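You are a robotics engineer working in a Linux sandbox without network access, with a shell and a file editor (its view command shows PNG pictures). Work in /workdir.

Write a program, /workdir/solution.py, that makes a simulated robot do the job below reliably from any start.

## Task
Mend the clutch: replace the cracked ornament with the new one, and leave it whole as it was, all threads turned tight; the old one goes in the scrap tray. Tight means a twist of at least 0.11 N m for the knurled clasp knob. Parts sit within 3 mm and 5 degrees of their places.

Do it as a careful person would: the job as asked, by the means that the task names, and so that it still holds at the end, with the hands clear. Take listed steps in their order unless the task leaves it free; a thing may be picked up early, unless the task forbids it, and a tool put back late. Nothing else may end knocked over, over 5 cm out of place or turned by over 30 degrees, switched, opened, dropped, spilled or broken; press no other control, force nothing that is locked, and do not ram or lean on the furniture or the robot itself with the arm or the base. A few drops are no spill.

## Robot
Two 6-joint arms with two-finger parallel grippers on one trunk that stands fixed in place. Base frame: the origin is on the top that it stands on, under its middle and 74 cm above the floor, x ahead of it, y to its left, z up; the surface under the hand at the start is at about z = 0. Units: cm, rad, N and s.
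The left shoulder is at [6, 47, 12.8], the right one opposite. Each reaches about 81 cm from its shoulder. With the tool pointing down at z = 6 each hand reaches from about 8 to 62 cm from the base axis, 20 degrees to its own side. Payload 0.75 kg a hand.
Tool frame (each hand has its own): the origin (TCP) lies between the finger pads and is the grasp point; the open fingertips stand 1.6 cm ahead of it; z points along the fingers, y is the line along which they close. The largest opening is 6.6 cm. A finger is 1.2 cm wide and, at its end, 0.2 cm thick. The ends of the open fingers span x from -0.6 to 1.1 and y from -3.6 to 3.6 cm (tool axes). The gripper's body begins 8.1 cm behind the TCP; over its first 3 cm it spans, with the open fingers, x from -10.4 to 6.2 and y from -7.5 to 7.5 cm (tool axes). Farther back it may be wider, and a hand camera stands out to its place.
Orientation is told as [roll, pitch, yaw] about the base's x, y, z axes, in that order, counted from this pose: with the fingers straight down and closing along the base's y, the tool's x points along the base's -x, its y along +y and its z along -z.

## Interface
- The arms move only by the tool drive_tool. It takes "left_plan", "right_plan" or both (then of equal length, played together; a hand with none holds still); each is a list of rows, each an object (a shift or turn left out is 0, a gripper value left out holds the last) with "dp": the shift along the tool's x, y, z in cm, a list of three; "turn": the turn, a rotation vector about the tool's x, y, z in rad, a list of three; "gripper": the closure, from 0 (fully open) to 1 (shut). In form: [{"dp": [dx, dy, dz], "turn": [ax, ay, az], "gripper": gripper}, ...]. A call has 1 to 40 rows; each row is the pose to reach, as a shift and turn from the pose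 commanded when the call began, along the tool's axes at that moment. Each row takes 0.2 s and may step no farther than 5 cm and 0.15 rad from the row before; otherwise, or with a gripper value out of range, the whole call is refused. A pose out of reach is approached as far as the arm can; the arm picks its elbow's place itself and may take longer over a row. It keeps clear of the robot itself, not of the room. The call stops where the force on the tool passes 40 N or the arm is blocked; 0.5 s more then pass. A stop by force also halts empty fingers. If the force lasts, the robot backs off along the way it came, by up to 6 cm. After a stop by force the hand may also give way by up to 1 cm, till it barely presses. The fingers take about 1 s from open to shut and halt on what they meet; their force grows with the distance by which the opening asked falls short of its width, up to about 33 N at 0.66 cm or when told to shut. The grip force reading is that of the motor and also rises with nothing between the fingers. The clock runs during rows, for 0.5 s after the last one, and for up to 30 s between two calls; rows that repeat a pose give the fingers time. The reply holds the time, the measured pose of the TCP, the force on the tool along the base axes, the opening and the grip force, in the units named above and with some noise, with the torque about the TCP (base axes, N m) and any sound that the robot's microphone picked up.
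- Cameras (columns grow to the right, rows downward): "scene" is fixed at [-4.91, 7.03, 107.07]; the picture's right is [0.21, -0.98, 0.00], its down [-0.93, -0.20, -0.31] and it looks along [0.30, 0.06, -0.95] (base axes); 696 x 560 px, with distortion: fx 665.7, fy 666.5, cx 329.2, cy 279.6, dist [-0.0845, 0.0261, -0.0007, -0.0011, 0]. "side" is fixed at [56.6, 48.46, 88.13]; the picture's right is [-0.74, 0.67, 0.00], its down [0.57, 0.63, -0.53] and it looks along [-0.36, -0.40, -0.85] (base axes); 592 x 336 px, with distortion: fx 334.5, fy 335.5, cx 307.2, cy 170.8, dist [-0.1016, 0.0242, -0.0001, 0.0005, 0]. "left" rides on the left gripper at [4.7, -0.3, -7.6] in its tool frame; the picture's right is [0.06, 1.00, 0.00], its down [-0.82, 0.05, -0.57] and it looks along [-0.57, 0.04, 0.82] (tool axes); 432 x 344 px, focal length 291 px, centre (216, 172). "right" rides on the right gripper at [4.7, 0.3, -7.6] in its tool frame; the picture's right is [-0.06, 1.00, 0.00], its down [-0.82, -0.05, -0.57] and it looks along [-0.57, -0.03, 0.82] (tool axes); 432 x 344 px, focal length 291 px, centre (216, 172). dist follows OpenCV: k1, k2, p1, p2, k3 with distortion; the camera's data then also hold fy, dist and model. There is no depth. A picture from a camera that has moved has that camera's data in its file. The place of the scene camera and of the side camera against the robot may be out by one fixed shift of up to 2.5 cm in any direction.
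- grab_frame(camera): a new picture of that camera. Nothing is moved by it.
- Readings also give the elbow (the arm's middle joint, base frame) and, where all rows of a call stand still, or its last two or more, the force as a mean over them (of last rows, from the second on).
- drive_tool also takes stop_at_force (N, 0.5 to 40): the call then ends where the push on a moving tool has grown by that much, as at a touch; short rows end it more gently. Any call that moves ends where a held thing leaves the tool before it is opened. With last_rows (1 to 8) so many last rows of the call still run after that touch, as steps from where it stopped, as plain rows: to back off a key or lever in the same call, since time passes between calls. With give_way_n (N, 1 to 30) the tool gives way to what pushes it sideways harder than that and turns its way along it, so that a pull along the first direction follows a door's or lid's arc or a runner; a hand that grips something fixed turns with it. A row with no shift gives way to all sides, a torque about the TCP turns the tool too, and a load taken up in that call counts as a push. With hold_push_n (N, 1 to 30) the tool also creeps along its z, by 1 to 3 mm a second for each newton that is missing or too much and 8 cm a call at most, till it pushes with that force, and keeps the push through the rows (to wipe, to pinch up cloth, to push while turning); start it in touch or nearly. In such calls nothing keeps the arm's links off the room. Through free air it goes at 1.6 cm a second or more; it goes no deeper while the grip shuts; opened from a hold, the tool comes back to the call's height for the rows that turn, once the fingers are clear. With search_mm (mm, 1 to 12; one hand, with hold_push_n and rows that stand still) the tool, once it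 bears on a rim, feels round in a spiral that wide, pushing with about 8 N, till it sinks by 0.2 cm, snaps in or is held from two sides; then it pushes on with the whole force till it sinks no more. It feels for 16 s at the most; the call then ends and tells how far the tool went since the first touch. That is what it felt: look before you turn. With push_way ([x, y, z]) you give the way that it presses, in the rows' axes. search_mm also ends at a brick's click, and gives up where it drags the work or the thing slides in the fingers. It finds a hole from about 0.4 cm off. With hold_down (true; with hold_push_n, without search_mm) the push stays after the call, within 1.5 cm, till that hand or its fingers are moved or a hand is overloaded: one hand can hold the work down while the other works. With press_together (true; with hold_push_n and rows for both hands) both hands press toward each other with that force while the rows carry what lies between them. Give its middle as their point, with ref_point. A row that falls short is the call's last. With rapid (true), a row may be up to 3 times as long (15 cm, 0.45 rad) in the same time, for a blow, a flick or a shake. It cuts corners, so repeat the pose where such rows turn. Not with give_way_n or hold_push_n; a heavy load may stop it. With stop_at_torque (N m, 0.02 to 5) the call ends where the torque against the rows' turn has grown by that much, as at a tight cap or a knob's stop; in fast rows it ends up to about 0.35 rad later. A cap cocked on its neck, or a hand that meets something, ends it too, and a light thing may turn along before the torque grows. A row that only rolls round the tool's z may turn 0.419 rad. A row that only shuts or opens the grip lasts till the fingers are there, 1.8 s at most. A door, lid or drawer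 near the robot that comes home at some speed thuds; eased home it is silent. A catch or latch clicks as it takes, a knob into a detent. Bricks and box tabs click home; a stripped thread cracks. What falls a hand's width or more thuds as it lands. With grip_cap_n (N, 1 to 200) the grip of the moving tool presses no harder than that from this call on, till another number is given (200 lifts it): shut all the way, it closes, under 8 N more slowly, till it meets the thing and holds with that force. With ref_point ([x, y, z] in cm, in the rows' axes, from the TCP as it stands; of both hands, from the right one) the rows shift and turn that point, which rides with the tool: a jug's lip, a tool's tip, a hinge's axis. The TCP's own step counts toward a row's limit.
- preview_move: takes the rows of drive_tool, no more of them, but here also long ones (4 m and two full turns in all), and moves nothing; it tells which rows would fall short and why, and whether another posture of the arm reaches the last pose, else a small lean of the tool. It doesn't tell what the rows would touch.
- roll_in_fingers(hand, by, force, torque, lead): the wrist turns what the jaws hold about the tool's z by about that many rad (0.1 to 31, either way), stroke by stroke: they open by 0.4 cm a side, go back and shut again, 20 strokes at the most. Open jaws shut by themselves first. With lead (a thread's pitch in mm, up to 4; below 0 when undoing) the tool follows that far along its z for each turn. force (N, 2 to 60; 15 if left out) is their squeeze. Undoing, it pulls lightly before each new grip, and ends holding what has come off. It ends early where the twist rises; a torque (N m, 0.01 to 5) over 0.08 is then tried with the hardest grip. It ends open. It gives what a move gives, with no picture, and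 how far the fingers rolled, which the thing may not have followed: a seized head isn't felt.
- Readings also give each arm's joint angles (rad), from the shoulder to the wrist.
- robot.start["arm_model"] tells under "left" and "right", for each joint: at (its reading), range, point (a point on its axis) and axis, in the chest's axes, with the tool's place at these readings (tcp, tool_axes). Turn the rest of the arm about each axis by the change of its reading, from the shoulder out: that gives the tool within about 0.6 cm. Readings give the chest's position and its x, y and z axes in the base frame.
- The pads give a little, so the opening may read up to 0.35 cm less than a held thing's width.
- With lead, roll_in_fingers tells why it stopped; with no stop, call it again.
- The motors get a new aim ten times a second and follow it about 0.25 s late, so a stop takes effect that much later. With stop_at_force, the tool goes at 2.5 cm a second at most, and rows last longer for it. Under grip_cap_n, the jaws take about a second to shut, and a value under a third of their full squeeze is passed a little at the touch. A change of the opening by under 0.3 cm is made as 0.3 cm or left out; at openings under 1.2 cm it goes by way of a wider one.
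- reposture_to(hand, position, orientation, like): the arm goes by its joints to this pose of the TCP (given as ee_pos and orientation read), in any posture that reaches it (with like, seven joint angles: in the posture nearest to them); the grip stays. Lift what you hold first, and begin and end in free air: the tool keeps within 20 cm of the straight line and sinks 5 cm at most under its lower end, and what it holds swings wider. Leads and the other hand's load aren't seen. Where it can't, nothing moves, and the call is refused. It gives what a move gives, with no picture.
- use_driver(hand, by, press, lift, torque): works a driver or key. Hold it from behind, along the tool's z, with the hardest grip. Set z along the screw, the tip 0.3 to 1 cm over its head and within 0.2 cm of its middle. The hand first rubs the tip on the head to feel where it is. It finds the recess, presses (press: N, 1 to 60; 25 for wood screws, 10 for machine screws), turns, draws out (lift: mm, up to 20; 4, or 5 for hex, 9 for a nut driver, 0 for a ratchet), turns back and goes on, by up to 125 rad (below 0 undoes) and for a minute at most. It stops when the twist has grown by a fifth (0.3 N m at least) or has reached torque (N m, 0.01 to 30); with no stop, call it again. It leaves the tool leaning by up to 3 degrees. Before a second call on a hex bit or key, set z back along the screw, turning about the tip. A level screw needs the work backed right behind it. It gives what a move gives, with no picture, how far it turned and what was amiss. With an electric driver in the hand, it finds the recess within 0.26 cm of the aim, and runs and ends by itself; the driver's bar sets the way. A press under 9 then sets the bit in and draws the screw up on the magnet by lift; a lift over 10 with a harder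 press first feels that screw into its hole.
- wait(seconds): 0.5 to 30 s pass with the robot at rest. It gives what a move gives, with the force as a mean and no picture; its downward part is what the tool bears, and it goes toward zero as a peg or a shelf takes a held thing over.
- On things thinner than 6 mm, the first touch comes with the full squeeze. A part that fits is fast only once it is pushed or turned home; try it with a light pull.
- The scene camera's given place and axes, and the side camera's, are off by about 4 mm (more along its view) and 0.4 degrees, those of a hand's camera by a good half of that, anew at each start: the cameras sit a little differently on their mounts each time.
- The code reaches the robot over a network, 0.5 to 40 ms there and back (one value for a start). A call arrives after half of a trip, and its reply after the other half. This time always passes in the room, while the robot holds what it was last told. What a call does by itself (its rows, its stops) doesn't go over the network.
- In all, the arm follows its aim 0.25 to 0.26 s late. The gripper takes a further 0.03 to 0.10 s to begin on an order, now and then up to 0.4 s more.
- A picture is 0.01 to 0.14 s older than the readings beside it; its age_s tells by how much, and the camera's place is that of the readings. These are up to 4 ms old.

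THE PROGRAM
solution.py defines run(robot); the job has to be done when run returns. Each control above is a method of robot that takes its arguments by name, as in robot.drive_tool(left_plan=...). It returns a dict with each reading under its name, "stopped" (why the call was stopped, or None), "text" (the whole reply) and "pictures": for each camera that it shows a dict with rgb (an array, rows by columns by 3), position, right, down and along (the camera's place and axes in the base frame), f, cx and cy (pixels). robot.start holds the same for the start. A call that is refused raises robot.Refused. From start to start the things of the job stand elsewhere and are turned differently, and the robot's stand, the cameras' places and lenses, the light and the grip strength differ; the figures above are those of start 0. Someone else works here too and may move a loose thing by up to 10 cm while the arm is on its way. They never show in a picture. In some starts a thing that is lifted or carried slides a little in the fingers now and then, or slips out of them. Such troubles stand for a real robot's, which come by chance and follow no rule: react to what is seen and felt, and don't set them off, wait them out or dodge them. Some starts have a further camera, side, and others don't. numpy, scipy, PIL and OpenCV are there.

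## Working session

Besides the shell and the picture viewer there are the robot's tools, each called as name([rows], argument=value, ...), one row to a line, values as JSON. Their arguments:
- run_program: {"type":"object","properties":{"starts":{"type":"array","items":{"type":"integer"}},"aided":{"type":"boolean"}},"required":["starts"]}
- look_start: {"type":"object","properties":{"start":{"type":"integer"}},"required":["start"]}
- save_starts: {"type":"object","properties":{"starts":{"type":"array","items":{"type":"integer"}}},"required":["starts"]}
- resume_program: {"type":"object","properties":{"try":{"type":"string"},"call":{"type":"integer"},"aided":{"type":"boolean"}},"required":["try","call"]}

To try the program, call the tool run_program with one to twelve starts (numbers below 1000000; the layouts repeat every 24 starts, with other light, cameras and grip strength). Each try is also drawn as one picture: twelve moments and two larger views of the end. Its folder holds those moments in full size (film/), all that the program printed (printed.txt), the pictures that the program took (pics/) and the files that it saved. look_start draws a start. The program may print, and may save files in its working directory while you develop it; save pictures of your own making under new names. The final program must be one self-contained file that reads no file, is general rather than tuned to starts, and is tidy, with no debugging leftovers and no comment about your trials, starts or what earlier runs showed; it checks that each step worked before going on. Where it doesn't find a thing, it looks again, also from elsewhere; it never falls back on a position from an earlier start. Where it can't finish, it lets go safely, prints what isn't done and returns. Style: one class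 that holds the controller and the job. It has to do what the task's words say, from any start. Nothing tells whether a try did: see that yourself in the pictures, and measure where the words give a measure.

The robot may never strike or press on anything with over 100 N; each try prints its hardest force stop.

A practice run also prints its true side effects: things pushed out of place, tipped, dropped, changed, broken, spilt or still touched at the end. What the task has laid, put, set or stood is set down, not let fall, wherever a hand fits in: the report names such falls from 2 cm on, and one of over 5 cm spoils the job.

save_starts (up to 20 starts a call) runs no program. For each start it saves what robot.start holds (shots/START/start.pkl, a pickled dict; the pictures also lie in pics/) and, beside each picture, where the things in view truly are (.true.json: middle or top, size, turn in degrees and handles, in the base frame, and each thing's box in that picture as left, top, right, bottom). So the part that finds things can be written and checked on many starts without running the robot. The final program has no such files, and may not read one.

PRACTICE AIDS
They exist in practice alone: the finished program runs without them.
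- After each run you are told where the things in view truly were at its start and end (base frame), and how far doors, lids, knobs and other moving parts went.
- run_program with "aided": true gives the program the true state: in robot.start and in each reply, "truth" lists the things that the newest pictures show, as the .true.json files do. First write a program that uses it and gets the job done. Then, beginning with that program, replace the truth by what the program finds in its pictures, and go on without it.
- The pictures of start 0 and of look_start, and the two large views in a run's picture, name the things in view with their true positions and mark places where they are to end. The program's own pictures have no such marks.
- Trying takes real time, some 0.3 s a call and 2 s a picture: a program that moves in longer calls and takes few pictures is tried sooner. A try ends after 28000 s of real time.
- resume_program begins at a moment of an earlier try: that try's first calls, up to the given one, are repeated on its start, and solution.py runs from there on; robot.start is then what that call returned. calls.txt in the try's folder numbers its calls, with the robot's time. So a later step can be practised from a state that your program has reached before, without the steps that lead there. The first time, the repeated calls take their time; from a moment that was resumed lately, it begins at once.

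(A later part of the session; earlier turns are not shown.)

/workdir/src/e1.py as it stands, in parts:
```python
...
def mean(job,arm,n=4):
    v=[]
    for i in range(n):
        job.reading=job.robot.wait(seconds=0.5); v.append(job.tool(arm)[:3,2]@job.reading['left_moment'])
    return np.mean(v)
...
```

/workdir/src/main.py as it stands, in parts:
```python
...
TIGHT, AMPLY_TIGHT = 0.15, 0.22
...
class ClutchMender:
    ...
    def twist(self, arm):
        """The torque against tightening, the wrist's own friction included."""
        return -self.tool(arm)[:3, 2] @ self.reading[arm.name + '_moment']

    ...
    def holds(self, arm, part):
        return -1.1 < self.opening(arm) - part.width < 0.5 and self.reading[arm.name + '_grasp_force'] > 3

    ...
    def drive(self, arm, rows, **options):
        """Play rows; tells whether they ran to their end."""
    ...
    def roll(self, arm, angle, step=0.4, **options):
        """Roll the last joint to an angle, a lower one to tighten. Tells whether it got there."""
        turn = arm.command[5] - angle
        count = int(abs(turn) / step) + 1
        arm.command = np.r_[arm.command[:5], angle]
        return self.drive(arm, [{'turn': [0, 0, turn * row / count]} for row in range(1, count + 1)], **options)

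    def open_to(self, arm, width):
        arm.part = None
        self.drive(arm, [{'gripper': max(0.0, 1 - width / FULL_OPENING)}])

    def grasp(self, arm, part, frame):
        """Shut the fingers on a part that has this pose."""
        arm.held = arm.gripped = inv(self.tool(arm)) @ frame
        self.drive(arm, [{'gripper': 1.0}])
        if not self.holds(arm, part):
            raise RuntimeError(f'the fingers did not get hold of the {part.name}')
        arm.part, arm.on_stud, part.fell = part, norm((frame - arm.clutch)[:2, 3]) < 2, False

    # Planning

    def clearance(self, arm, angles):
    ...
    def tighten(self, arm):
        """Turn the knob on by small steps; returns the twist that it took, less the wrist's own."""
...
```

```bash
cd /workdir; sed -n 800,1180p src/main.py
```

```text
        heading = bearing(arm, frame[:3, 3])
        outward = np.array([np.cos(heading), np.sin(heading), 0])
        lean = Rotation.align_vectors([outward - (0, 0, 1)], [frame[:3, 2]])[0].as_rotvec() @ frame[:3, :3]
        shift = outward * (12 if (frame[:3, 3] - arm.points[0]) @ outward < 40 else -12)
        for share in np.linspace(0, 1, 9):
            for target in (frame @ pose(turn=share * lean), pose(share * shift) @ frame):
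                high = inverse(arm, target, angles)
                if slack(arm, np.r_[high[:5], 0]) > 0.12 and abs(forward(arm, high) - target).max() < 0.01:
                    return np.r_[high[:5], np.clip(high[5], -2.9, 2.9)]
        raise RuntimeError(f'the {arm.name} arm cannot rise here')

    def bend_elbow(self, arm):
        """Get back an elbow that has gone past straight: with the wrist at its end, it can only bend the right way."""
        here = self.angles(arm)
        top, bent = (np.r_[here[0], 0.55, elbow, here[3], JOINT_RANGES[4, 1], here[5]] for elbow in (0.1, 0.65))
        self.play(arm, [*np.linspace(here, top, 20), *np.linspace(top, bent, 10)])

    def travel(self, arm, target):
        """Go up, over and down to a pose, by way of open ground where the straight line is tight."""
        if self.angles(arm)[2] < STRAIGHT_ELBOW:
            self.bend_elbow(arm)
        goal, here = posture(arm, target, 0), self.angles(arm) + arm.offsets
        if goal is None:
            raise RuntimeError(f'the {arm.name} arm does not reach that far')
        up, over = self.aloft(arm, here), self.aloft(arm, goal)
        routes = [[goal]] * bool(norm((target - self.tool(arm))[:2, 3]) < 4) + [[up, over, goal]]
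        for x, share in product((22, 32), (0.5, 0.8)):
            point = (forward(arm, up) * (1 - share) + forward(arm, over) * share)[:3, 3]
            between = posture(arm, hand_pose((x, *point[1:]), bearing(arm, point), 0.3))
            routes += [[up, between, over, goal]] if between is not None else []

        def room(route):
            path = [angles for leg in zip([here] + route, route) for angles in line(arm, *leg, 2)]
            return round(min(min(1.5, self.clearance(arm, angles), 20 * slack(arm, angles)) for angles in path), 1)

        for angles in max(routes, key=room):
            if abs(angles - here).max() > 0.01:
                self.move(arm, angles)
                here = angles

    def park(self, *arms):
        for arm in arms:
            if abs(self.angles(arm) + arm.offsets - arm.home).max() > 0.15:
                self.travel(arm, forward(arm, arm.home))

    def use(self, arm):
        """Clear the way for an arm and go by the clutch's place as it sees it, calibrating it if need be."""
        self.park(*(other for other in self.arms if other is not arm))
        if arm.clutch is not None:
            self.clutch = arm.clutch
        elif self.clutch is not None:
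            self.calibrate(arm)

    def face(self, arm, point, distance, turn=0.0, steep=False):
        """Point the hand's camera at a point, from about `turn` off the arm's own direction."""
        held = apply(arm.mount, (0, -distance * (0.3 if steep else 0.08), distance))

        def wish(yaw):
            return -0.6 * abs(yaw - bearing(arm, point) - turn) - 3 * lean * steep

        for leans in ((-0.2, 0, 0.2, 0.4, 0.6)[not steep:], (-0.45, -0.2)):
            choices = []
            for lean in leans:
                choices.append((*self.choose_yaw(arm, point, lean, held, wish=wish), lean))
            merit, yaw, lean = max(choices)
            if merit > -np.inf:
                return self.travel(arm, hand_pose(point, yaw, lean, held))
        raise RuntimeError(f'the {arm.name} hand cannot look there')

    # Seeing from afar

    def fixed_view(self, camera, height):
        """A fresh map of the work area at a height, from a fixed camera."""
        picture = self.grab(camera)
        return overhead(picture, pose(self.skew) @ camera_pose(picture), (25, 0, height), 48, 0.15)

    def hand_view(self, arm, point, height):
        """A fresh map round a point at a height, from a hand's camera."""
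        return overhead(self.grab(arm.name), self.tool(arm) @ arm.mount, (*point[:2], arm.floor + height), 26, 0.15)

    def views(self, height, near):
        """One map after another: from the fixed cameras, then from the hands, near a point first."""
        self.park(*self.arms)
        for camera in self.cameras:
            yield self.fixed_view(camera, height)
        lookouts = np.array(list(product((8, 22, 38), (-27, -9, 9, 27), [height])))
        for point in sorted(lookouts, key=lambda point: norm((point - near)[:2])):
            arm = next((arm for arm in self.arms if arm.part), self.nearest(point))
            self.use(arm)
            try:
                self.face(arm, point, 30)
            except RuntimeError:
                continue
            yield self.hand_view(arm, point, height)

    def search(self, name, height, near, detect):
        """What `detect` first makes out on one map after another."""
        for view in self.views(height, (20, 0, 0) if near is None else near):
            found = detect(view)
            if found is not None:
                return found
        raise RuntimeError(f'the {name} is not to be seen')

    def find(self, part):
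        """Look for a part on the table, or on the clutch if it has fallen, and note its place."""
        def detect(view):
            points = patches(view, part)
            on_stud = hidden(points, view.eye, raised(self.clutch, -1)[:3, 3], (4, 4, 6))
            on_holder = box_distance(points, self.clutch, (*HOLDER_HALF, 50)) < -0.3
            points = points[~on_stud & ~on_holder & (norm(points, axis=1) < 65)]
            return min(points, key=lambda point: 0 if part.place is None else norm(point - part.place), default=None)

        if part.fell:
            self.park(*self.arms)
            view = self.fixed_view('scene', PLATE_HEIGHT + TOP + HALF_HEIGHT)
            for point in patches(view, part, grounds=('pink', 'wood')):
                x, y, _ = abs(apply(inv(self.clutch), point))
                if PLATE_X + 0.5 < x < HALF_LENGTH and y < HALF_WIDTH:
                    part.place = point
                    return
        part.place = self.search(part.name, HALF_HEIGHT, part.place, detect)

    def find_tray(self):
        self.tray = self.search('tray', TRAY_RIM, None if self.tray is None else self.tray[:3, 3], tray_on)

    def map_table(self):
        """Map the bare table and the things of paper that stand on it."""
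        self.park(*self.arms)
        table = self.fixed_view('scene', 0)
        paper = cv2.morphologyEx(coloured(table, 'paper'), cv2.MORPH_OPEN, disc(table, 1.0))
        bare = cv2.morphologyEx(coloured(table, 'wood'), cv2.MORPH_CLOSE, disc(table, 0.3))
        table.from_paper, table.room = depth(table, 1 - paper) - depth(table, paper), depth(table, bare)
        self.table = table

    def free_spot(self, part, giver, taker, enough):
        """A place on the bare table, near the clutch and with enough room round it, for a part to wait.

        It suits the arm and lean that put the part there and, if possible, those that are to take it up.
        """
        points = self.table.points[::14, ::14].reshape(-1, 3) + (0, 0, giver[0].floor + HALF_HEIGHT)
        room = self.look_up(self.table.room, points)
        for other in (self.knob, self.old, self.new):
            if other is not part and other.place is not None:
                room = np.minimum(room, norm((points - other.place)[:, :2], axis=1) - 2)
        room = np.minimum(room, box_distance(points, self.tray, (*TRAY_HALF, 50)))
        reach = norm((points - taker[0].points[0])[:, :2], axis=1)
        merits = (np.minimum(room, enough) - 0.15 * norm((points - self.clutch[:3, 3])[:, :2], axis=1)
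                  - 0.3 * np.maximum(abs(reach - 36) - 10, 0))
        for users, point in product(([giver, taker], [giver]), points[np.argsort(-merits)[:300]]):
            if all(self.choose_yaw(arm, point, lean, part.grip, part.headroom)[0] > 1.4 - abs(lean)
                   for arm, lean in users):
                return point
        raise RuntimeError('there is no free place on the table')

    # Seeing from close by

    def calibrate(self, arm):
        """Find the camera's place on the hand, the joints' offsets and the clutch's place."""
        self.open_to(arm, FULL_OPENING)
        mount_doubt = spread((0.15, 0.15, 0.3), 0.004)
        fingers = self.fit_fingers(arm, mount_doubt)
        if fingers.share < 0.92:  # they may stand against the dark floor
            self.face(arm, self.clutch[:3, 3], 24)
            fingers = max(fingers, self.fit_fingers(arm, mount_doubt), key=lambda fit: fit.hits)
        if fingers.share > 0.65:
            arm.mount, mount_doubt = nudged(arm.mount, fingers.x), fingers.covariance + spread(0.03, 0.001)
        prior = block_diag(spread(0.012, 0.05), mount_doubt, spread((3, 3, 0.5), (0.003, 0.003, 0.2)))
        good = 0
        for turn, distance in ((0, 24), (1.0, 19), (-1.0, 19), (0.5, 27), (-0.5, 22), (1.5, 22)):
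            self.face(arm, self.clutch[:3, 3], distance, turn)
            good += self.watch_clutch(arm) if good else self.first_sight(arm, prior)
            if good == 3:
                arm.floor = arm.clutch[2, 3] - PLATE_HEIGHT
                return
        arm.clutch = None
        raise RuntimeError(f'the {arm.name} camera does not make out the clutch')

    def fit_fingers(self, arm, prior):
        """Fit a change of the camera's place on the hand to the open fingertips."""
        picture = self.grab(arm.name)
        image = -channels(picture).max(0) / 8
        fits = [fit_edges(picture, image, finger_edges, lambda x: inv(nudged(arm.mount, x)), prior, (16, 8, 4, 2, 2),
                          np.r_[shift, 0, 0, 0])
                for shift in [(0, 0, 0), *product((-0.2, 0.2), (-0.2, 0.2), (-0.3, 0.3))]]
        return max(fits, key=lambda fit: fit.hits)

    def fit_clutch(self, arm, picture, clutch, prior, widths, start=None):
        """Fit changes of the joint offsets, the camera's place and the clutch's pose to a picture."""
        _, green, blue = channels(picture)
        outlines = [project(picture, apply(inv(arm.mount), finger(side, self.opening(arm)))) for side in (-1, 1)]
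        fingers = cv2.dilate(cv2.fillPoly(0 * blue, np.int32(outlines), 1), np.ones((7, 7)))
        angles = self.angles(arm) + arm.offsets

        def usable(points, pixels):
            clear = sample(fingers, pixels) == 0
            if arm.part:
                middle = apply(inv(arm.mount), arm.held[:3, 3])
                clear &= ~hidden(points, np.zeros(3), middle, arm.part.width / 2 + 0.3)
            return clear

        def place(x):
            return inv(forward(arm, angles + x[:6]) @ nudged(arm.mount, x[6:12])) @ nudged(clutch, x[12:])

        return fit_edges(picture, (blue - green) / 8, clutch_edges, place, prior, widths, start, usable)

    def adopt(self, arm, clutch, fit):
        """Take over a fit of the clutch if it is a good one, and tell whether it was."""
        if fit.share < 0.6 or fit.hits < 35:
            return False
        arm.offsets = arm.offsets + fit.x[:6]
        arm.mount = nudged(arm.mount, fit.x[6:12])
        arm.clutch = self.clutch = nudged(clutch, fit.x[12:])
        arm.doubt = fit.covariance
        return True

    def first_sight(self, arm, prior):
        """Make out the clutch with an arm whose wrist may still be off by several degrees."""
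        self.gains.pop(arm.name, None)
        self.gains[arm.name] = colour_gains(self.grab(arm.name), self.clutch[:3, 3])
        picture, tries = self.grab(arm.name), []
        yaw = np.arctan2(self.clutch[1, 0], self.clutch[0, 0])
        for roll, pitch, flip in product((0, -0.06, 0.06), (0, -0.06, 0.06), (0, np.pi)):
            offsets, clutch = np.array([0, 0, 0, roll, pitch, 0]), pose(self.clutch[:3, 3], (0, 0, yaw + flip))
            camera = forward(arm, self.angles(arm) + arm.offsets + offsets) @ arm.mount
            view = overhead(picture, camera, apply(clutch, (0, 0, TOP)), 18, 0.15)
            change = inv(clutch) @ clutch_on(view, yaw + flip + np.linspace(-0.2, 0.2, 11), -np.inf)
            start = np.r_[offsets, np.zeros(6), change[:3, 3], turn_of(change)]
            tries.append((clutch, self.fit_clutch(arm, picture, clutch, prior, (8, 5, 3, 2, 2), start)))
        return self.adopt(arm, *max(tries, key=lambda entry: entry[1].hits * entry[1].share))

    def watch_clutch(self, arm, picture=None, touched=False):
        """Bring the clutch's pose up to date; it has some play in its holder."""
        picture = picture or self.grab(arm.name)
        play = spread(0.25, 0.015) if touched else spread(0.04, 0.002)
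        prior = arm.doubt + block_diag(np.zeros((12, 12)), play)
        fits = [self.fit_clutch(arm, picture, arm.clutch, prior, widths)
                for widths in ((4, 3, 2, 2), (12, 8, 5, 3, 2, 2), (24, 16, 8, 5, 3, 2, 2))]
        return self.adopt(arm, arm.clutch, max(fits, key=lambda fit: fit.hits))

    def fit_part(self, arm, picture, part, guess, prior):
        """Fit a part's pose in the tool frame, from a guess at it; gives its frame, a score and if it is good."""
        red, green, blue = channels(picture)
        image = 40 * (red - blue) / (red + blue + 30) if part is self.knob else ((green + blue) / 2 - red) / 6

        def usable(points, _pixels):
            return abs(apply(arm.mount, points)[:, 1]) < (self.opening(arm) / 2 - 0.05 if arm.part else np.inf)

        def place(x):
            return inv(arm.mount) @ nudged(guess, x)

        fits = [fit_edges(picture, image, lambda eye: part_edges(part, eye), place, prior, widths, usable=usable)
                for widths in ((5, 3, 2, 2), (16, 10, 6, 4, 2, 2), (30, 20, 10, 6, 4, 2, 2))]
        fit = max(fits, key=lambda fit: fit.hits)
        found = SimpleNamespace(frame=nudged(guess, fit.x), score=fit.hits + len(fit.miss), share=fit.share,
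                                good=fit.share > 0.45 and fit.hits > 25)
        eye = inv(place(fit.x))[:3, 3]
        if part is self.knob and -0.94 < eye[2] / norm(eye) < -0.5:
            found.score += 70 if hole_contrast(picture, place(fit.x)) > 1.5 else -70
        if part is self.new:
            starts = [np.r_[fit.x[:3] + nearer * eye / 10,
                            turn_of(pose(turn=tilt * guess[1, :3]) @ pose(turn=(0, 0, spin * STONE_STEP)))]
                      for nearer in (-0.3, 0, 0.3) for spin in np.arange(-0.5, 0.5, 1 / 16)
                      for tilt in (np.arange(-0.6, 0.65, 0.1) if arm.part else [0])]
            fit = fit_stones(picture, image, place, prior + spread(0, (0, 0, 1)), starts)
            found.score += 4 * fit.hits
            if fit.share > 0.55 and fit.hits > 10:
                found.frame, found.good = nudged(guess, fit.x), True
            elif arm.part:
                found.good = False
        return found

    def watch_held(self, arm, picture):
        """Measure anew how the part sits in the fingers; the ornaments swivel between them."""
        if arm.part is self.new:
            found = self.fit_part(arm, picture, arm.part, arm.held, spread(0.3, 0.2))
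        else:
            found = self.fit_part(arm, picture, arm.part, arm.gripped, spread(0.2, 0.01))
        if found.good:
            arm.held = found.frame
        return found.good

    def watch_both(self, arm, touched=False):
        """Measure the held part and the clutch in one picture; tells whether both were made out."""
        picture = self.grab(arm.name)
        return self.watch_held(arm, picture) & self.watch_clutch(arm, picture, touched)

    def fit_resting(self, arm, picture, part, guess, leaning=False):
        """Fit the pose of a part that lies on the table; if it stands and leans on nothing, it stands straight."""
        standing = guess[2, 2] > 0.9 and not leaning
        rock = 0.002 if standing else 0.4 if leaning else 0.06
        axes = np.kron(np.eye(2), guess[:3, :3])
        prior = axes.T @ spread((0.4, 0.4, 0.25), (rock, rock, 0.3)) @ axes
        found = self.fit_part(arm, picture, part, inv(self.tool(arm)) @ guess, prior)
        found.frame = self.tool(arm) @ found.frame
        if standing and part is self.knob:  # the ground tells its distance better than its outline does
            ray = (found.frame - self.tool(arm) @ arm.mount)[:3, 3]
            found.frame = pose(ray * (guess - found.frame)[2, 3] / ray[2]) @ found.frame
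        return found

    def spot(self, arm, part):
        """Note where and which way up a part lies; tells whether it was seen.

        The first look takes in the surroundings; the second is from above, where the outlines differ most.
        """
        scores = 20.0 * (np.arange(len(part.rests)) == 0)
        turn = next(part.turns)
        for distance, steep in ((20, False), (14, True)):
            on_clutch = part.place[2] > PLATE_HEIGHT / 2
            ground = arm.floor + (PLATE_HEIGHT + TOP if on_clutch else TRAY_FLOOR * self.in_tray(part.place))
            expected = np.r_[part.place[:2], ground + HALF_HEIGHT]
            self.face(arm, expected, distance, turn, steep)
            picture = self.grab(arm.name)
            view = overhead(picture, self.tool(arm) @ arm.mount, expected, 14, 0.08)
            point = min(patches(view, part, expected), key=lambda point: norm(point - expected), default=None)
            if point is None:
                return False
            guesses = [pose((*point[:2], ground)) @ rest for rest in part.rests]
            fits = [self.fit_resting(arm, picture, part, guess) for guess in guesses]
            scores += [fit.score for fit in fits]
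            found = fits[scores.argmax()]
            if steep and not found.good:
                found = self.fit_resting(arm, picture, part, raised(guesses[scores.argmax()], 0.3), True)
            part.rest, part.place = found.frame, found.frame[:3, 3]
        return found.good

    def stays(self, arm, part):
        """Measure a spotted part's place anew; tells whether it still lies there."""
        found = self.fit_resting(arm, self.grab(arm.name), part, part.rest)
        if found.share < 0.25 or norm((found.frame - part.rest)[:2, 3]) > 0.8:
            return False
        part.rest, part.place = found.frame, found.frame[:3, 3]
        return True

    def height_on_stud(self, arm, part):
        """How high above its seat a part sits on the stud or askew on its tip, or None if it is not seen there."""
        seated = 0.2, spread((0.05, 0.05, 0.3), 0.01), 0.5
        perched = STUD_LENGTH + HALF_HEIGHT - part.seat - 2 * part.bore, spread(0.3, 0.3), 1.0
        for turn, guesses in ((0, [seated]), (0.8, [seated, perched])):
            self.face(arm, self.seat(arm, part)[:3, 3], 15, turn)
            picture = self.grab(arm.name)
            for height, prior, tolerance in guesses * self.watch_clutch(arm, picture, True):
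                guess = inv(self.tool(arm)) @ self.seat(arm, part, height)
                found = self.fit_part(arm, picture, part, guess, prior)
                miss = (inv(guess) @ found.frame)[:3, 3]
                if found.good and norm(miss[:2]) < tolerance:
                    return height + miss[2]
        return None

    # Handling

    def seat(self, arm, part, height=0.0):
        """The pose of a part on the stud, `height` above its seat."""
        return arm.clutch @ pose((0, 0, part.seat + height))

    def goal(self, part):
        """Where a part is to end."""
        return apply(self.tray, (0, 0, HALF_HEIGHT)) if part is self.old else apply(self.clutch, (0, 0, part.seat))

    def reach_table(self, arm, part, target):
        """Put the open fingers round a spotted part; tells whether it is still there."""
        expected = part.place
        self.travel(arm, raised(target, 3))
        self.settle(arm, raised(target, 3), 0.3)
        if not self.stays(arm, part):
            return False
        self.settle(arm, pose(part.place - expected) @ raised(target, 1))
        self.slide(arm, apply(inv(target), expected), pose(part.place), 0, 0.12, 0.4)
        return self.stays(arm, part)

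    def pick_up(self, arm, part, lean):
        """Take a part off the table and lift it a little; tells whether the hand now has it.

        A part that has moved is only looked up; an overturned one is taken to open ground and turned toward standing.
        """
        self.use(arm)
        self.open_to(arm, FULL_OPENING)
        expected = part.place
        if not self.spot(arm, part):
            raise RuntimeError(f'the {part.name} is not where it was')
        if norm((part.place - expected)[:2]) > 3 or not self.plan(part, [part.place], [arm], [lean]):
            return False
```

```bash
cd /workdir; sed -n 1180,1560p src/main.py; cat src/mk.sh
```

```text
            return False
        standing = part.rest[2, 2] > 0.9 or part is self.old and part.rest[2, 2] < -0.9
        righting = None if standing else self.righting_grip(arm, part)
        target, release = righting or (self.grip_pose(arm, part, part.place, lean), lean)
        if not self.reach_table(arm, part, target):
            self.shift(arm, 3)
            return False
        self.grasp(arm, part, pose(part.place) if standing else part.rest)
        self.shift(arm, 3)
        self.leeway = 0.0
        if not standing:
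            self.set_aside(arm, release)
        elif part is not self.old and not self.watch_held(arm, self.grab(arm.name)):
            raise RuntimeError(f'the {part.name} does not sit well in the fingers')
        return standing

    def hover(self, arm, point, lean):
        """Bring the held part to just above a point."""
        target = raised(self.grip_pose(arm, arm.part, point, lean, arm.held[:3, 3]), 3.5)
        self.travel(arm, target)
        self.settle(arm, target, 0.4)

    def put_down(self, arm, point):
        """Lower the held part till it rests at the point below it, let go and rise."""
        part = arm.part
        self.slide(arm, arm.held[:3, 3], pose(point), -1.5, 0.4, 0.4)
        frame = self.tool(arm) @ arm.held
        if frame[2, 2] < 0.5:
            self.shift(arm, 0, -1.5 * frame[:2, 2])  # on its rim: roll it on toward its foot
        part.place = frame[:3, 3]
        self.open_to(arm, part.width + 1.6)
        self.shift(arm, 5)

    def set_aside(self, arm, lean=None, then=None):
        """Put the held part on a free place, standing unless another lean is asked for, for the plan `then`."""
        room = 7 if lean is None else 12  # one that does not stand may roll
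        if lean is None:
            lean = np.clip(np.arctan2(-arm.gripped[0, 2], -arm.gripped[2, 2]), *LOWEST_LEANS)
        point = self.free_spot(arm.part, (arm, lean), (then.arm, then.lean) if then else (self.turner, 0), room)
        self.hover(arm, point, lean)
        self.put_down(arm, point)

    def fetch(self, part, arms, leans=LEANS):
        """Pick a part off the table in a way that suits its goal, if need be by way of a free place."""
        self.leeway = 0.0
        for _ in range(14):
            plan = self.plan(part, [part.place, self.goal(part)], arms, leans)
            first = plan or self.plan(part, [part.place], self.arms)
            if not first:  # it may have rolled against something
                self.leeway += 0.5
                if self.leeway > 1.5:
                    break
            elif self.pick_up(first.arm, part, first.lean):
                if plan:
                    return plan
                self.set_aside(first.arm, then=self.plan(part, [self.goal(part)], arms, leans))
        raise RuntimeError(f'no arm can take the {part.name} there')

    def reach_stud(self, arm, part, lean, height=0.0):
        """Put the open fingers round a part that sits on the stud."""
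        self.open_to(arm, FULL_OPENING)
        origin = self.seat(arm, part, height)
        target = self.grip_pose(arm, part, origin[:3, 3], lean)
        self.travel(arm, raised(target, 3))
        if not self.watch_clutch(arm, touched=True):
            raise RuntimeError('the clutch is not made out from close by')
        self.settle(arm, pose((self.seat(arm, part, height) - origin)[:3, 3]) @ raised(target, 1.2))
        self.watch_clutch(arm)
        if not self.slide(arm, part.grip, self.seat(arm, part, height), 0):
            raise RuntimeError(f'the fingers do not get round the {part.name}')

    def lift_off(self, arm):
        """Draw the held part off the stud; tells whether it came, without the clutch."""
        middle, resting = arm.held[:3, 3], arm.clutch
        start = self.foot(arm)[2] + HALF_HEIGHT
        for rise in (0.6, STUD_LENGTH + HALF_HEIGHT + 0.9 - start):
            risen = self.slide(arm, middle, resting, start + rise, 0.15)
            picture = self.grab(arm.name)
            self.watch_held(arm, picture)
            doubtful = not self.watch_clutch(arm, picture, True) and arm.part is self.knob
            if not risen or doubtful or (arm.clutch - resting)[2, 3] > 0.5 * rise:
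                self.slide(arm, middle, resting, start - 0.1, 0.2)
                self.watch_clutch(arm, touched=True)
                return False
        arm.on_stud = False
        return True

    def take_off(self, part, height):
        """Get an ornament off the stud and into a hand that can take it to its goal; returns the plan."""
        start = apply(self.clutch, (0, 0, part.seat + height))
        plan = self.plan(part, [start, self.goal(part)], self.arms) if height < 0.6 else None
        first = plan or self.plan(part, [start], self.arms)
        if not first:
            raise RuntimeError(f'no arm can take the {part.name}')
        self.use(first.arm)
        self.reach_stud(first.arm, part, first.lean, height)
        self.grasp(first.arm, part, self.seat(first.arm, part, height))
        if not self.lift_off(first.arm):
            raise RuntimeError(f'the {part.name} sticks on the stud')
        if plan:
            return plan
        self.set_aside(first.arm, then=self.plan(part, [self.goal(part)], self.arms))
        return self.fetch(part, self.arms)

    def offer(self, arm, yaw, lean):
        """Lower the held part onto the stud till it rests there."""
        part = arm.part

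        def target(rise):
            middle = self.seat(arm, part, STUD_LENGTH + HALF_HEIGHT - part.seat + rise)[:3, 3]
            frame = hand_pose(middle, yaw, lean, arm.held[:3, 3])
            held = inv(arm.clutch) @ frame @ arm.held
            askew = np.cross(held[:3, 2], (0, 0, 1))
            if part is self.new:
                askew[2] = -np.angle(complex(*held[:2, 0]) ** 12) / 12
            return pose(middle, arm.clutch[:3, :3] @ askew) @ pose(-middle) @ frame

        def look(touched=False):
            if not self.watch_both(arm, touched):
                raise RuntimeError(f'the {part.name} and the stud are not made out')
            if (inv(arm.gripped) @ arm.held)[2, 2] < np.cos(0.3):
                raise RuntimeError(f'the {part.name} has swivelled in the fingers')
            return apply(arm.held, (0, 0, -HALF_HEIGHT))

        self.travel(arm, target(3))
        for _ in range(4):
            look(True)
            self.settle(arm, target(1.8))
            self.slide(arm, look(), arm.clutch, STUD_LENGTH + 0.35)
            foot = look()
            self.centre(arm, foot, arm.clutch, 0.06)
            self.slide(arm, foot, arm.clutch, STUD_LENGTH - 0.5, 0.1, 0.18)
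            foot = look(True)
            arm.on_stud = self.caught(arm)
            if arm.on_stud:
                return
            self.slide(arm, foot, arm.clutch, STUD_LENGTH + 1, 1.0, 0.4)
        raise RuntimeError(f'the {part.name} does not go onto the stud')

    def caught(self, arm):
        """Whether the stud has entered the part that was lowered onto it.

        The knob's distance from the camera is uncertain, but the height at which it rests is not.
        """
        foot = self.foot(arm)
        if arm.part is self.new:
            return foot[2] < STUD_LENGTH - 0.25 and norm(foot[:2]) < 0.3
        ray = (inv(arm.clutch) @ self.tool(arm) @ (arm.held - arm.mount))[:3, 3]
        astray = norm((foot + ray * (self.knob.seat + THREAD_LENGTH - HALF_HEIGHT - foot[2]) / ray[2])[:2])
        if 0.18 < astray < 0.4:
            arm.gripped = pose((arm.held - arm.mount)[:3, 3] * (STUD_LENGTH - foot[2]) / ray[2]) @ arm.held
        return astray <= 0.18

    # Turning the knob

    def regrip(self, arm, angle, offset=0.1):
        """Open, roll the wrist to an angle and grip the knob again, `offset` off the tool's axis."""
        grip = (offset, 0, self.knob.grip[2])
        seat = self.seat(arm, self.knob, np.clip(self.undone / THREAD_ANGLE, 0, 1) * THREAD_LENGTH)
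        self.open_to(arm, self.knob.width + 1.6)
        self.roll(arm, angle)
        if abs(apply(inv(seat) @ self.tool(arm), grip)[2]) > 0.25:
            self.slide(arm, grip, seat, 0, 0.2)
        self.centre(arm, grip, seat, 0.11)
        self.grasp(arm, self.knob, seat)

    def stroke(self, arm, angle, step=0.4, **options):
        """Turn the gripped knob by rolling the wrist to an angle; tells whether it got there."""
        before = self.angles(arm)[5]
        free = self.roll(arm, angle, step, **options)
        self.undone += self.angles(arm)[5] - before
        return free

    def start_thread(self, arm, yaw):
        """Set the held knob on the stud and turn it in, till a light pull shows that it has taken."""
        for _ in range(3):
            self.offer(arm, yaw, 0)
            self.undone = THREAD_ANGLE
            self.shift(arm, -0.15)
            self.stroke(arm, max(arm.command[5] - np.pi, -WRIST_ROLL), 0.15, stop_at_torque=0.1)
            if not self.lift_off(arm):
                return
        raise RuntimeError('the thread does not take the knob')

    def tighten(self, arm):
        """Turn the knob on by small steps; returns the twist that it took, less the wrist's own."""
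        self.open_to(arm, self.knob.width + 1.6)
        self.roll(arm, 1.0)
        drag = np.mean([self.roll(arm, 0.95 - 0.05 * count) * self.twist(arm) for count in range(6)])
        self.regrip(arm, arm.command[5], 0.3)
        twists = [0.0]
        for _ in range(16):
            self.stroke(arm, arm.command[5] - 0.05)
            twists.append(self.twist(arm) - drag)
            borne = np.convolve(twists, (0.5, 0.5)).max()
            if borne > AMPLY_TIGHT or twists[-1] < borne - 0.1:
                break
        return borne

    def screw_home(self, arm):
        """Turn the knob in till it bears well over the twist that counts as tight."""
        wanted = AMPLY_TIGHT
        while self.undone > -0.4 * THREAD_ANGLE:
            self.regrip(arm, WRIST_ROLL)
            step = 0.4 if self.undone > 2 * WRIST_ROLL + 3 else 0.14
            if not self.stroke(arm, -WRIST_ROLL, step, stop_at_torque=0.1):
                wanted = max(wanted - 0.015, TIGHT)
                if self.tighten(arm) > wanted:
                    return
        self.undone = THREAD_ANGLE
        raise RuntimeError('the knob does not turn tight')

    # The job

    def survey(self, again):
        if again:
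            self.cameras.reverse()
        self.map_table()
        seen = self.clutch = self.search('clutch', PLATE_HEIGHT + TOP, None, clutch_on)
        arm = self.turner = self.nearest(self.clutch[:3, 3])
        self.find_tray()
        self.use(arm)
        self.skew = np.clip((arm.clutch - seen)[:3, 3] * (1, 1, 0), -3, 3)
        self.tray = pose(self.skew) @ self.tray
        self.table.points += self.skew

    def take_knob_off(self, again):
        knob, arm = self.knob, self.turner
        self.use(arm)
        if again and self.undone > THREAD_ANGLE - np.pi and self.height_on_stud(arm, knob) is None:
            self.find(knob)
            return
        self.reach_stud(arm, knob, 0, min(self.undone / THREAD_ANGLE, 1) * THREAD_LENGTH)
        broadside = WRIST_ROLL - (WRIST_ROLL - arm.command[5]) % np.pi  # the last stroke ends with this good view
        if self.undone < 0.5:
            self.regrip(arm, arm.command[5] - 0.3, 0.3)
            self.stroke(arm, arm.command[5] + 0.6, 0.1)
        else:
            self.regrip(arm, arm.command[5])
        while self.undone < THREAD_ANGLE - 0.5 or not self.lift_off(arm):
            if self.undone > 2 * THREAD_ANGLE:
                self.undone = THREAD_ANGLE
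                raise RuntimeError('the knob does not come off')
            self.regrip(arm, -WRIST_ROLL)
            release = THREAD_ANGLE - self.undone - WRIST_ROLL  # no stroke is to end just where the thread does
            self.stroke(arm, broadside if release < broadside - 0.7 else min(release - 1, WRIST_ROLL))
        self.set_aside(arm)

    def scrap_old_ornament(self, again):
        old, arm = self.old, self.turner
        self.use(arm)
        height = self.height_on_stud(arm, old) if again and old.place is not None else 0.0
        if height is None:
            self.find_tray()
            self.find(old)
            if self.in_tray(old.place):
                if not old.fell:
                    return
                old.fell = False  # one try at setting it down properly
            plan = self.fetch(old, self.arms)
        else:
            plan = self.take_off(old, height)
        arm = plan.arm
        for margin in (1.2, 1.6, 2.0, 2.4):
            point = np.r_[self.tray[:2, 3], arm.floor + TRAY_FLOOR + HALF_HEIGHT]
            self.hover(arm, point, plan.lean)
            if self.over_tray(arm, margin):
                break
            self.find_tray()
        else:
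            raise RuntimeError('the tray does not keep still')
        self.put_down(arm, point)
        self.face(arm, point, 22)
        if not any(self.in_tray(point) for point in patches(self.hand_view(arm, point, TRAY_FLOOR + HALF_HEIGHT), old)):
            raise RuntimeError('the cracked ornament is not seen in the tray')

    def in_tray(self, points, margin=0.5):
        return box_distance(points, self.tray, (*TRAY_HALF, 50)) < -margin

    def over_tray(self, arm, margin):
        """Whether the hand's camera sees the tray within a margin of where it should be."""
        view = self.hand_view(arm, self.tray[:3, 3], TRAY_RIM)
        inside = self.in_tray(view.points, margin)
        outside = self.in_tray(view.points, -margin - 2) & ~self.in_tray(view.points, -margin)
        red, wood = coloured(view, 'red'), coloured(view, 'wood')
        amiss = (wood & inside | red & outside) & (view.tints[..., 2] > -0.7)
        return red[inside].mean() > 0.1 and not cv2.erode(amiss, disc(view, 0.3)).any()

    def fit_new_ornament(self, again):
        new, arm, height = self.new, self.turner, None
        if again and new.place is not None:
            self.use(arm)
            height = self.height_on_stud(arm, new)
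        if height is None:
            self.find(new)
            plan = self.fetch(new, self.arms)
        elif height > 0.6:
            plan = self.take_off(new, height)
        else:
            return
        arm = plan.arm
        self.offer(arm, plan.yaws[1], plan.lean)
        self.slide(arm, apply(arm.held, (0, 0, -HALF_HEIGHT)), arm.clutch, -0.5, 0.15)
        self.open_to(arm, new.width + 1.6)
        self.shift(arm, 4)
        height = self.height_on_stud(arm, new)
        if height is None or height > 0.4:
            raise RuntimeError('the new ornament is not seen on its seat')

    def put_knob_on(self, again):
        knob, arm = self.knob, self.turner
        self.use(arm)
        height = self.height_on_stud(arm, knob) if again else None
        if height is not None and self.undone >= THREAD_ANGLE:  # the thread is not known to have taken it
            self.take_knob_off(False)
            height = None
        if height is None:
            if again or knob.place is None:
                self.find(knob)
            plan = self.fetch(knob, [arm], [0])
            self.start_thread(arm, plan.yaws[1])
        else:
            self.undone = max(self.undone, 0)
            self.reach_stud(arm, knob, 0, height)
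        self.screw_home(arm)
        self.open_to(arm, FULL_OPENING)
        self.shift(arm, 4)
        height = self.height_on_stud(arm, knob)
        if self.undone > 2 * np.pi and (height is None or height > 0.25):
            self.take_knob_off(False)
            raise RuntimeError('the knob jammed on its thread')

    def let_go(self):
        """Get both hands empty and clear of the work without dropping anything."""
        for arm in self.arms:
            try:
                if arm.part and not arm.on_stud:
                    self.set_aside(arm)
            except RuntimeError as trouble:
                print(f'{trouble}.')
            try:
                if arm.part:
                    self.put_down(arm, (self.tool(arm) @ arm.held)[:3, 3] * (1, 1, 0))
                self.open_to(arm, FULL_OPENING)
                self.park(arm)
            except RuntimeError as trouble:
                print(f'{trouble}.')

    def mend(self):
        steps = [('find the clutch and the tray', self.survey),
                 ('take the knob off', self.take_knob_off),
                 ('put the cracked ornament in the tray', self.scrap_old_ornament),
                 ('fit the new ornament', self.fit_new_ornament),
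                 ('screw the knob on tight', self.put_knob_on)]
        failures = 0
        while steps and failures < 10:
            try:
                steps[0][1](failures > 0)
                steps, failures = steps[1:], 0
            except (RuntimeError, ValueError) as trouble:
                print(f'Could not {steps[0][0]}: {trouble}.')
                failures += 1
                self.let_go()
                if failures % 3 == 0:
                    for arm in self.arms:
                        arm.clutch = None
        self.let_go()
        print('Not done: ' + '; '.join(name for name, _ in steps) + '.' if steps else 'The clutch is mended.')


def run(robot):
    ClutchMender(robot).mend()
#!/bin/bash
# usage: mk.sh [experiment file]
cd /workdir/src; cat main.py debug.py $1 > ../solution.py; python3 -m py_compile ../solution.py && echo built
```

```bash
cd /workdir; cp src/main.py src/main_v20.py; cat > /tmp/ed.py <<'EOF'
s = open('/workdir/src/main.py').read()
def rep(a, b):
    global s
    assert s.count(a) == 1, (s.count(a), a)
    s = s.replace(a, b)
rep('''    def tighten(self, arm):
        """Turn the knob on by small steps; returns the twist that it took, less the wrist's own."""
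        self.open_to(arm, self.knob.width + 1.6)
        self.roll(arm, 1.0)
        drag = np.mean([self.roll(arm, 0.95 - 0.05 * count) * self.twist(arm) for count in range(6)])
''', '''    def tighten(self, arm, start):
        """Turn the knob on by small steps from a wrist angle; returns the twist that it took, less the wrist's own."""
        self.open_to(arm, self.knob.width + 1.6)
        self.roll(arm, start)
        drag = np.mean([self.roll(arm, start - 0.05 * count) * self.twist(arm) for count in range(1, 7)])
''')
rep('''        wanted = AMPLY_TIGHT
        while self.undone > -0.4''', '''        wanted = AMPLY_TIGHT
        starts = cycle((1.0, 1.17, 0.83))  # each grip meets the knob's facets in another way
        while self.undone > -0.4''')
rep('''if self.tighten(arm) > wanted:''', '''if self.tighten(arm, next(starts)) > wanted:''')
rep('''        self.drive(arm, [{'gripper': 1.0}])
        if not self.holds(arm, part):
            raise RuntimeError(f'the fingers did not get hold of the {part.name}')
        arm.part, arm.on_stud, part.fell = part, norm((frame - arm.clutch)[:2, 3]) < 2, False
''', '''        self.drive(arm, [{'gripper': 1.0}])
        if not self.holds(arm, part):  # the fingers may be late
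            self.drive(arm, [{'gripper': 1.0}] * 5)
        if not self.holds(arm, part):
            raise RuntimeError(f'the fingers did not get hold of the {part.name}')
        arm.part, arm.on_stud, part.fell = part, norm((frame - arm.clutch)[:2, 3]) < 2, False
''')
open('/workdir/src/main.py', 'w').write(s)
EOF
python3 /tmp/ed.py; awk 'length > 120' src/main.py; cp src/main.py solution.py; python3 -m py_compile solution.py && echo ok; python3 -m pyflakes solution.py 2>&1 | head; grep -n "tighten(" src/debug.py; ls runs | tail -15
```

```text
ok
python3.13: No module named pyflakes
057_start192
057_start193
057_start196
058_start123
058_start155
058_start170
058_start174
058_start180
058_start192
058_start196
058_start202
058_start203
058_start204
058_start205
058_start90
```

run_program(starts=[206,207,208,209,210,211,212,213,214,215,216,217])

```text
start 206: the program ran to its end; ended at 475 s after 369 calls; force stops 0; side effects: none; picture: runs/059_start206/film.png
truly, at the start (base frame, cm): ornament middle [17.5, -3.0, 1.0], turned -149.0 degrees; knurled clasp knob middle [29.0, 0.0, 15.1], turned -90.0 degrees; cracked ornament middle [29.0, 0.0, 13.1], turned -90.0 degrees; scrap tray top [22.8, 34.3, 0.4], turned -97.0 degrees; box clutch middle [29.0, 0.0, 8.0], turned -90.0 degrees; scrap tray middle [22.8, 34.3, 1.3], turned -97.0 degrees; leaflet middle [64.4, 3.2, 13.3], turned -83.0 degrees
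truly, at the end (base frame, cm): ornament middle [29.0, 0.0, 13.1], turned 123.0 degrees; knurled clasp knob middle [29.0, -0.1, 15.1], turned 93.0 degrees; cracked ornament middle [22.6, 33.4, 1.4], turned -135.0 degrees; scrap tray top [22.8, 34.3, 0.4], turned -97.0 degrees; scrap tray middle [22.8, 34.3, 1.3], turned -97.0 degrees
Could not fit the new ornament: the new ornament is not where it was.
The clutch is mended.

start 207: the program ran to its end; ended at 454 s after 387 calls; force stops 0; side effects: none; picture: runs/059_start207/film.png
truly, at the start (base frame, cm): ornament middle [24.2, 23.3, 1.0], turned 167.0 degrees; knurled clasp knob middle [11.0, 10.0, 15.1], turned 90.0 degrees; cracked ornament middle [11.0, 10.0, 13.1], turned 90.0 degrees; scrap tray top [18.4, -19.5, 0.4], turned 57.0 degrees; box clutch middle [11.0, 10.0, 8.0], turned 90.0 degrees; scrap tray middle [18.4, -19.5, 1.3], turned 57.0 degrees
truly, at the end (base frame, cm): ornament middle [11.1, 10.0, 13.1], turned -150.0 degrees; knurled clasp knob middle [11.0, 9.9, 15.1], turned -87.0 degrees; cracked ornament middle [19.3, -19.1, 1.4], turned 89.0 degrees; scrap tray top [18.4, -19.5, 0.4], turned 57.0 degrees; scrap tray middle [18.4, -19.5, 1.3], turned 57.0 degrees; box clutch middle [11.0, 9.9, 8.0], turned 89.0 degrees
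The clutch is mended.

start 208: the program ran to its end; ended at 478 s after 388 calls; force stops 0; side effects: none; picture: runs/059_start208/film.png
truly, at the start (base frame, cm): ornament middle [33.0, -17.1, 1.0], turned -160.0 degrees; knurled clasp knob middle [29.0, 0.0, 15.1], turned -90.0 degrees; cracked ornament middle [29.0, 0.0, 13.1], turned -90.0 degrees; scrap tray top [22.0, 22.8, 0.4], turned -79.0 degrees; box clutch middle [29.0, 0.0, 8.0], turned -90.0 degrees; scrap tray middle [22.0, 22.8, 1.3], turned -79.0 degrees; leaflet middle [58.2, 1.6, 13.3], turned -71.0 degrees
truly, at the end (base frame, cm): ornament middle [29.1, 0.0, 13.1], turned 120.0 degrees; knurled clasp knob middle [29.0, 0.0, 15.1], turned 56.0 degrees; cracked ornament middle [22.8, 23.0, 1.4], turned -117.0 degrees; scrap tray top [22.0, 22.8, 0.4], turned -79.0 degrees; scrap tray middle [22.0, 22.8, 1.3], turned -79.0 degrees
The clutch is mended.

start 209: the program ran to its end; ended at 440 s after 362 calls; force stops 0; side effects: none; picture: runs/059_start209/film.png
truly, at the start (base frame, cm): ornament middle [21.2, 8.9, 1.0], turned 57.0 degrees; knurled clasp knob middle [11.0, 10.0, 15.1], turned 90.0 degrees; cracked ornament middle [11.0, 10.0, 13.1], turned 90.0 degrees; scrap tray top [1.6, -13.6, 0.4], turned 89.0 degrees; box clutch middle [11.0, 10.0, 8.0], turned 90.0 degrees
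truly, at the end (base frame, cm): ornament middle [11.1, 10.0, 13.1], turned -120.0 degrees; knurled clasp knob middle [11.0, 9.9, 15.1], turned -85.0 degrees; cracked ornament middle [1.8, -13.0, 1.4], turned 119.0 degrees; scrap tray top [1.6, -13.7, 0.4], turned 89.0 degrees; box clutch middle [11.0, 9.9, 8.0], turned 89.0 degrees
The clutch is mended.

start 210: the program ran to its end; ended at 465 s after 367 calls; force stops 0; side effects: none; picture: runs/059_start210/film.png
truly, at the start (base frame, cm): ornament middle [33.5, -11.4, 1.0], turned 124.0 degrees; knurled clasp knob middle [24.0, 0.0, 15.1], turned -90.0 degrees; cracked ornament middle [24.0, 0.0, 13.1], turned -90.0 degrees; scrap tray top [40.6, 17.2, 0.4], turned -60.0 degrees; box clutch middle [24.0, 0.0, 8.0], turned -90.0 degrees; scrap tray middle [40.6, 17.2, 1.3], turned -60.0 degrees; leaflet middle [62.2, 7.4, 13.3], turned -93.0 degrees
truly, at the end (base frame, cm): ornament middle [23.9, 0.0, 13.1], turned 120.0 degrees; knurled clasp knob middle [24.0, -0.1, 15.1], turned 48.0 degrees; cracked ornament middle [40.5, 17.2, 1.4], turned -96.0 degrees; scrap tray top [40.6, 17.2, 0.4], turned -60.0 degrees; scrap tray middle [40.6, 17.2, 1.3], turned -60.0 degrees; repair ticket middle [60.4, -33.0, 3.1], turned -90.0 degrees
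Could not take the knob off: the knob slipped out of the fingers.
The clutch is mended.

start 211: the program ran to its end; ended at 458 s after 368 calls; force stops 0; side effects: none; picture: runs/059_start211/film.png
truly, at the start (base frame, cm): ornament middle [18.3, -28.3, 1.0], turned -76.0 degrees; knurled clasp knob middle [29.0, 0.0, 15.1], turned -90.0 degrees; cracked ornament middle [29.0, 0.0, 13.1], turned -90.0 degrees; scrap tray top [36.8, 31.1, 0.4], turned -102.0 degrees; box clutch middle [29.0, 0.0, 8.0], turned -90.0 degrees; scrap tray middle [36.8, 31.1, 1.3], turned -102.0 degrees; leaflet middle [58.2, 6.6, 13.3], turned -81.0 degrees
truly, at the end (base frame, cm): ornament middle [28.9, 0.0, 13.1], turned -120.0 degrees; knurled clasp knob middle [29.0, 0.0, 15.1], turned 66.0 degrees; cracked ornament middle [37.1, 30.6, 1.4], turned -124.0 degrees; scrap tray top [36.8, 31.1, 0.4], turned -102.0 degrees; scrap tray middle [36.8, 31.1, 1.3], turned -102.0 degrees
The clutch is mended.

start 212: the program ran to its end; ended at 451 s after 364 calls; force stops 0; side effects: none; picture: runs/059_start212/film.png
truly, at the start (base frame, cm): ornament middle [27.2, -21.2, 1.0], turned -13.0 degrees; knurled clasp knob middle [24.0, 5.0, 15.1], turned -90.0 degrees; cracked ornament middle [24.0, 5.0, 13.1], turned -90.0 degrees; scrap tray top [40.6, 32.2, 0.4], turned -59.0 degrees; box clutch middle [24.0, 5.0, 8.0], turned -90.0 degrees; scrap tray middle [40.6, 32.2, 1.3], turned -59.0 degrees; leaflet middle [64.1, 8.9, 13.3], turned -95.0 degrees
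truly, at the end (base frame, cm): ornament middle [23.9, 5.0, 13.1], turned -59.0 degrees; knurled clasp knob middle [24.0, 5.0, 15.1], turned -73.0 degrees; cracked ornament middle [41.0, 32.0, 1.4], turned -98.0 degrees; scrap tray top [40.6, 32.2, 0.4], turned -59.0 degrees; scrap tray middle [40.6, 32.2, 1.3], turned -59.0 degrees
The clutch is mended.

start 213: the program ran to its end; ended at 427 s after 356 calls; force stops 0; side effects: none; picture: runs/059_start213/film.png
truly, at the start (base frame, cm): ornament middle [22.1, -19.7, 1.0], turned -97.0 degrees; knurled clasp knob middle [29.0, 0.0, 15.1], turned -90.0 degrees; cracked ornament middle [29.0, 0.0, 13.1], turned -90.0 degrees; scrap tray top [39.4, 22.3, 0.4], turned -101.0 degrees; box clutch middle [29.0, 0.0, 8.0], turned -90.0 degrees; scrap tray middle [39.4, 22.3, 1.3], turned -101.0 degrees; leaflet middle [61.3, 6.3, 13.3], turned -79.0 degrees
truly, at the end (base frame, cm): ornament middle [29.0, 0.1, 13.1], turned -152.0 degrees; knurled clasp knob middle [29.0, 0.0, 15.1], turned -96.0 degrees; cracked ornament middle [40.1, 23.3, 1.4], turned -131.0 degrees; scrap tray top [39.7, 22.8, 0.4], turned -101.0 degrees; scrap tray middle [39.7, 22.8, 1.3], turned -101.0 degrees
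The clutch is mended.

start 214: the program ran to its end; ended at 495 s after 402 calls; force stops 0; side effects: none; picture: runs/059_start214/film.png
truly, at the start (base frame, cm): ornament middle [35.2, -7.8, 1.0], turned 77.0 degrees; knurled clasp knob middle [24.0, -5.0, 15.1], turned -90.0 degrees; cracked ornament middle [24.0, -5.0, 13.1], turned -90.0 degrees; scrap tray top [30.8, 27.5, 0.4], turned -92.0 degrees; box clutch middle [24.0, -5.0, 8.0], turned -90.0 degrees; scrap tray middle [30.8, 27.5, 1.3], turned -92.0 degrees; leaflet middle [57.5, 5.8, 13.3], turned -78.0 degrees
truly, at the end (base frame, cm): ornament middle [24.0, -5.0, 13.1], turned 29.0 degrees; knurled clasp knob middle [24.0, -5.0, 15.1], turned -88.0 degrees; cracked ornament middle [31.7, 27.1, 1.4], turned -108.0 degrees; scrap tray top [30.8, 27.5, 0.4], turned -92.0 degrees; scrap tray middle [30.8, 27.5, 1.3], turned -92.0 degrees; repair ticket middle [60.4, -38.0, 3.1], turned -90.0 degrees; box clutch middle [24.0, -5.0, 8.0], turned -91.0 degrees
The clutch is mended.

start 215: the program ran to its end; ended at 488 s after 390 calls; force stops 0; side effects: none; picture: runs/059_start215/film.png
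truly, at the start (base frame, cm): ornament middle [40.5, -1.1, 1.0], turned -132.0 degrees; knurled clasp knob middle [29.0, 0.0, 15.1], turned -90.0 degrees; cracked ornament middle [29.0, 0.0, 13.1], turned -90.0 degrees; scrap tray top [31.4, 30.8, 0.4], turned -72.0 degrees; box clutch middle [29.0, 0.0, 8.0], turned -90.0 degrees; scrap tray middle [31.4, 30.8, 1.3], turned -72.0 degrees; leaflet middle [65.1, 11.3, 13.3], turned -100.0 degrees
truly, at the end (base frame, cm): ornament middle [29.1, -0.1, 13.1], turned -151.0 degrees; knurled clasp knob middle [29.0, -0.1, 15.1], turned -2.0 degrees; cracked ornament middle [33.4, 31.6, 1.4], turned -141.0 degrees; scrap tray top [31.4, 30.8, 0.4], turned -72.0 degrees; scrap tray middle [31.4, 30.8, 1.3], turned -72.0 degrees
The clutch is mended.

start 216: the program ran to its end; ended at 431 s after 360 calls; force stops 0; side effects: none; picture: runs/059_start216/film.png
truly, at the start (base frame, cm): ornament middle [36.8, -8.2, 1.0], turned -28.0 degrees; knurled clasp knob middle [19.0, 10.0, 15.1], turned -90.0 degrees; cracked ornament middle [19.0, 10.0, 13.1], turned -90.0 degrees; scrap tray top [30.2, 29.9, 0.4], turned -72.0 degrees; scrap tray middle [30.2, 29.9, 1.3], turned -72.0 degrees; box clutch middle [19.0, 10.0, 8.0], turned -90.0 degrees; leaflet middle [61.6, 14.7, 13.3], turned -95.0 degrees
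truly, at the end (base frame, cm): ornament middle [19.0, 10.0, 13.1], turned 28.0 degrees; knurled clasp knob middle [19.0, 10.0, 15.1], turned 117.0 degrees; cracked ornament middle [29.9, 29.5, 1.4], turned -107.0 degrees; scrap tray top [30.2, 29.9, 0.4], turned -72.0 degrees; scrap tray middle [30.2, 29.9, 1.3], turned -72.0 degrees; box clutch middle [19.0, 10.0, 8.0], turned -91.0 degrees; repair ticket middle [55.4, -23.0, 3.1], turned -90.0 degrees
The clutch is mended.

start 217: the program ran to its end; ended at 475 s after 372 calls; force stops 0; side effects: none; picture: runs/059_start217/film.png
truly, at the start (base frame, cm): ornament middle [25.2, -13.5, 1.0], turned -37.0 degrees; knurled clasp knob middle [14.0, 5.0, 15.1], turned -90.0 degrees; cracked ornament middle [14.0, 5.0, 13.1], turned -90.0 degrees; scrap tray top [22.6, 26.1, 0.4], turned -96.0 degrees; leaflet middle [47.4, 16.2, 13.3], turned -76.0 degrees; scrap tray middle [22.6, 26.1, 1.3], turned -96.0 degrees; box clutch middle [14.0, 5.0, 8.0], turned -90.0 degrees; repair ticket middle [50.4, -28.0, 3.1], turned -90.0 degrees
truly, at the end (base frame, cm): ornament middle [14.0, 5.0, 13.1], turned -92.0 degrees; knurled clasp knob middle [14.0, 5.1, 15.1], turned 95.0 degrees; cracked ornament middle [22.8, 25.9, 1.4], turned -152.0 degrees; scrap tray top [22.6, 26.1, 0.4], turned -96.0 degrees; scrap tray middle [22.6, 26.1, 1.3], turned -96.0 degrees; repair ticket middle [50.4, -28.0, 3.1], turned -90.0 degrees; leaflet middle [47.4, 16.2, 13.3], turned -76.0 degrees; ribbon reel middle [60.8, 50.0, 1.3], turned -40.0 degrees
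The clutch is mended.
```

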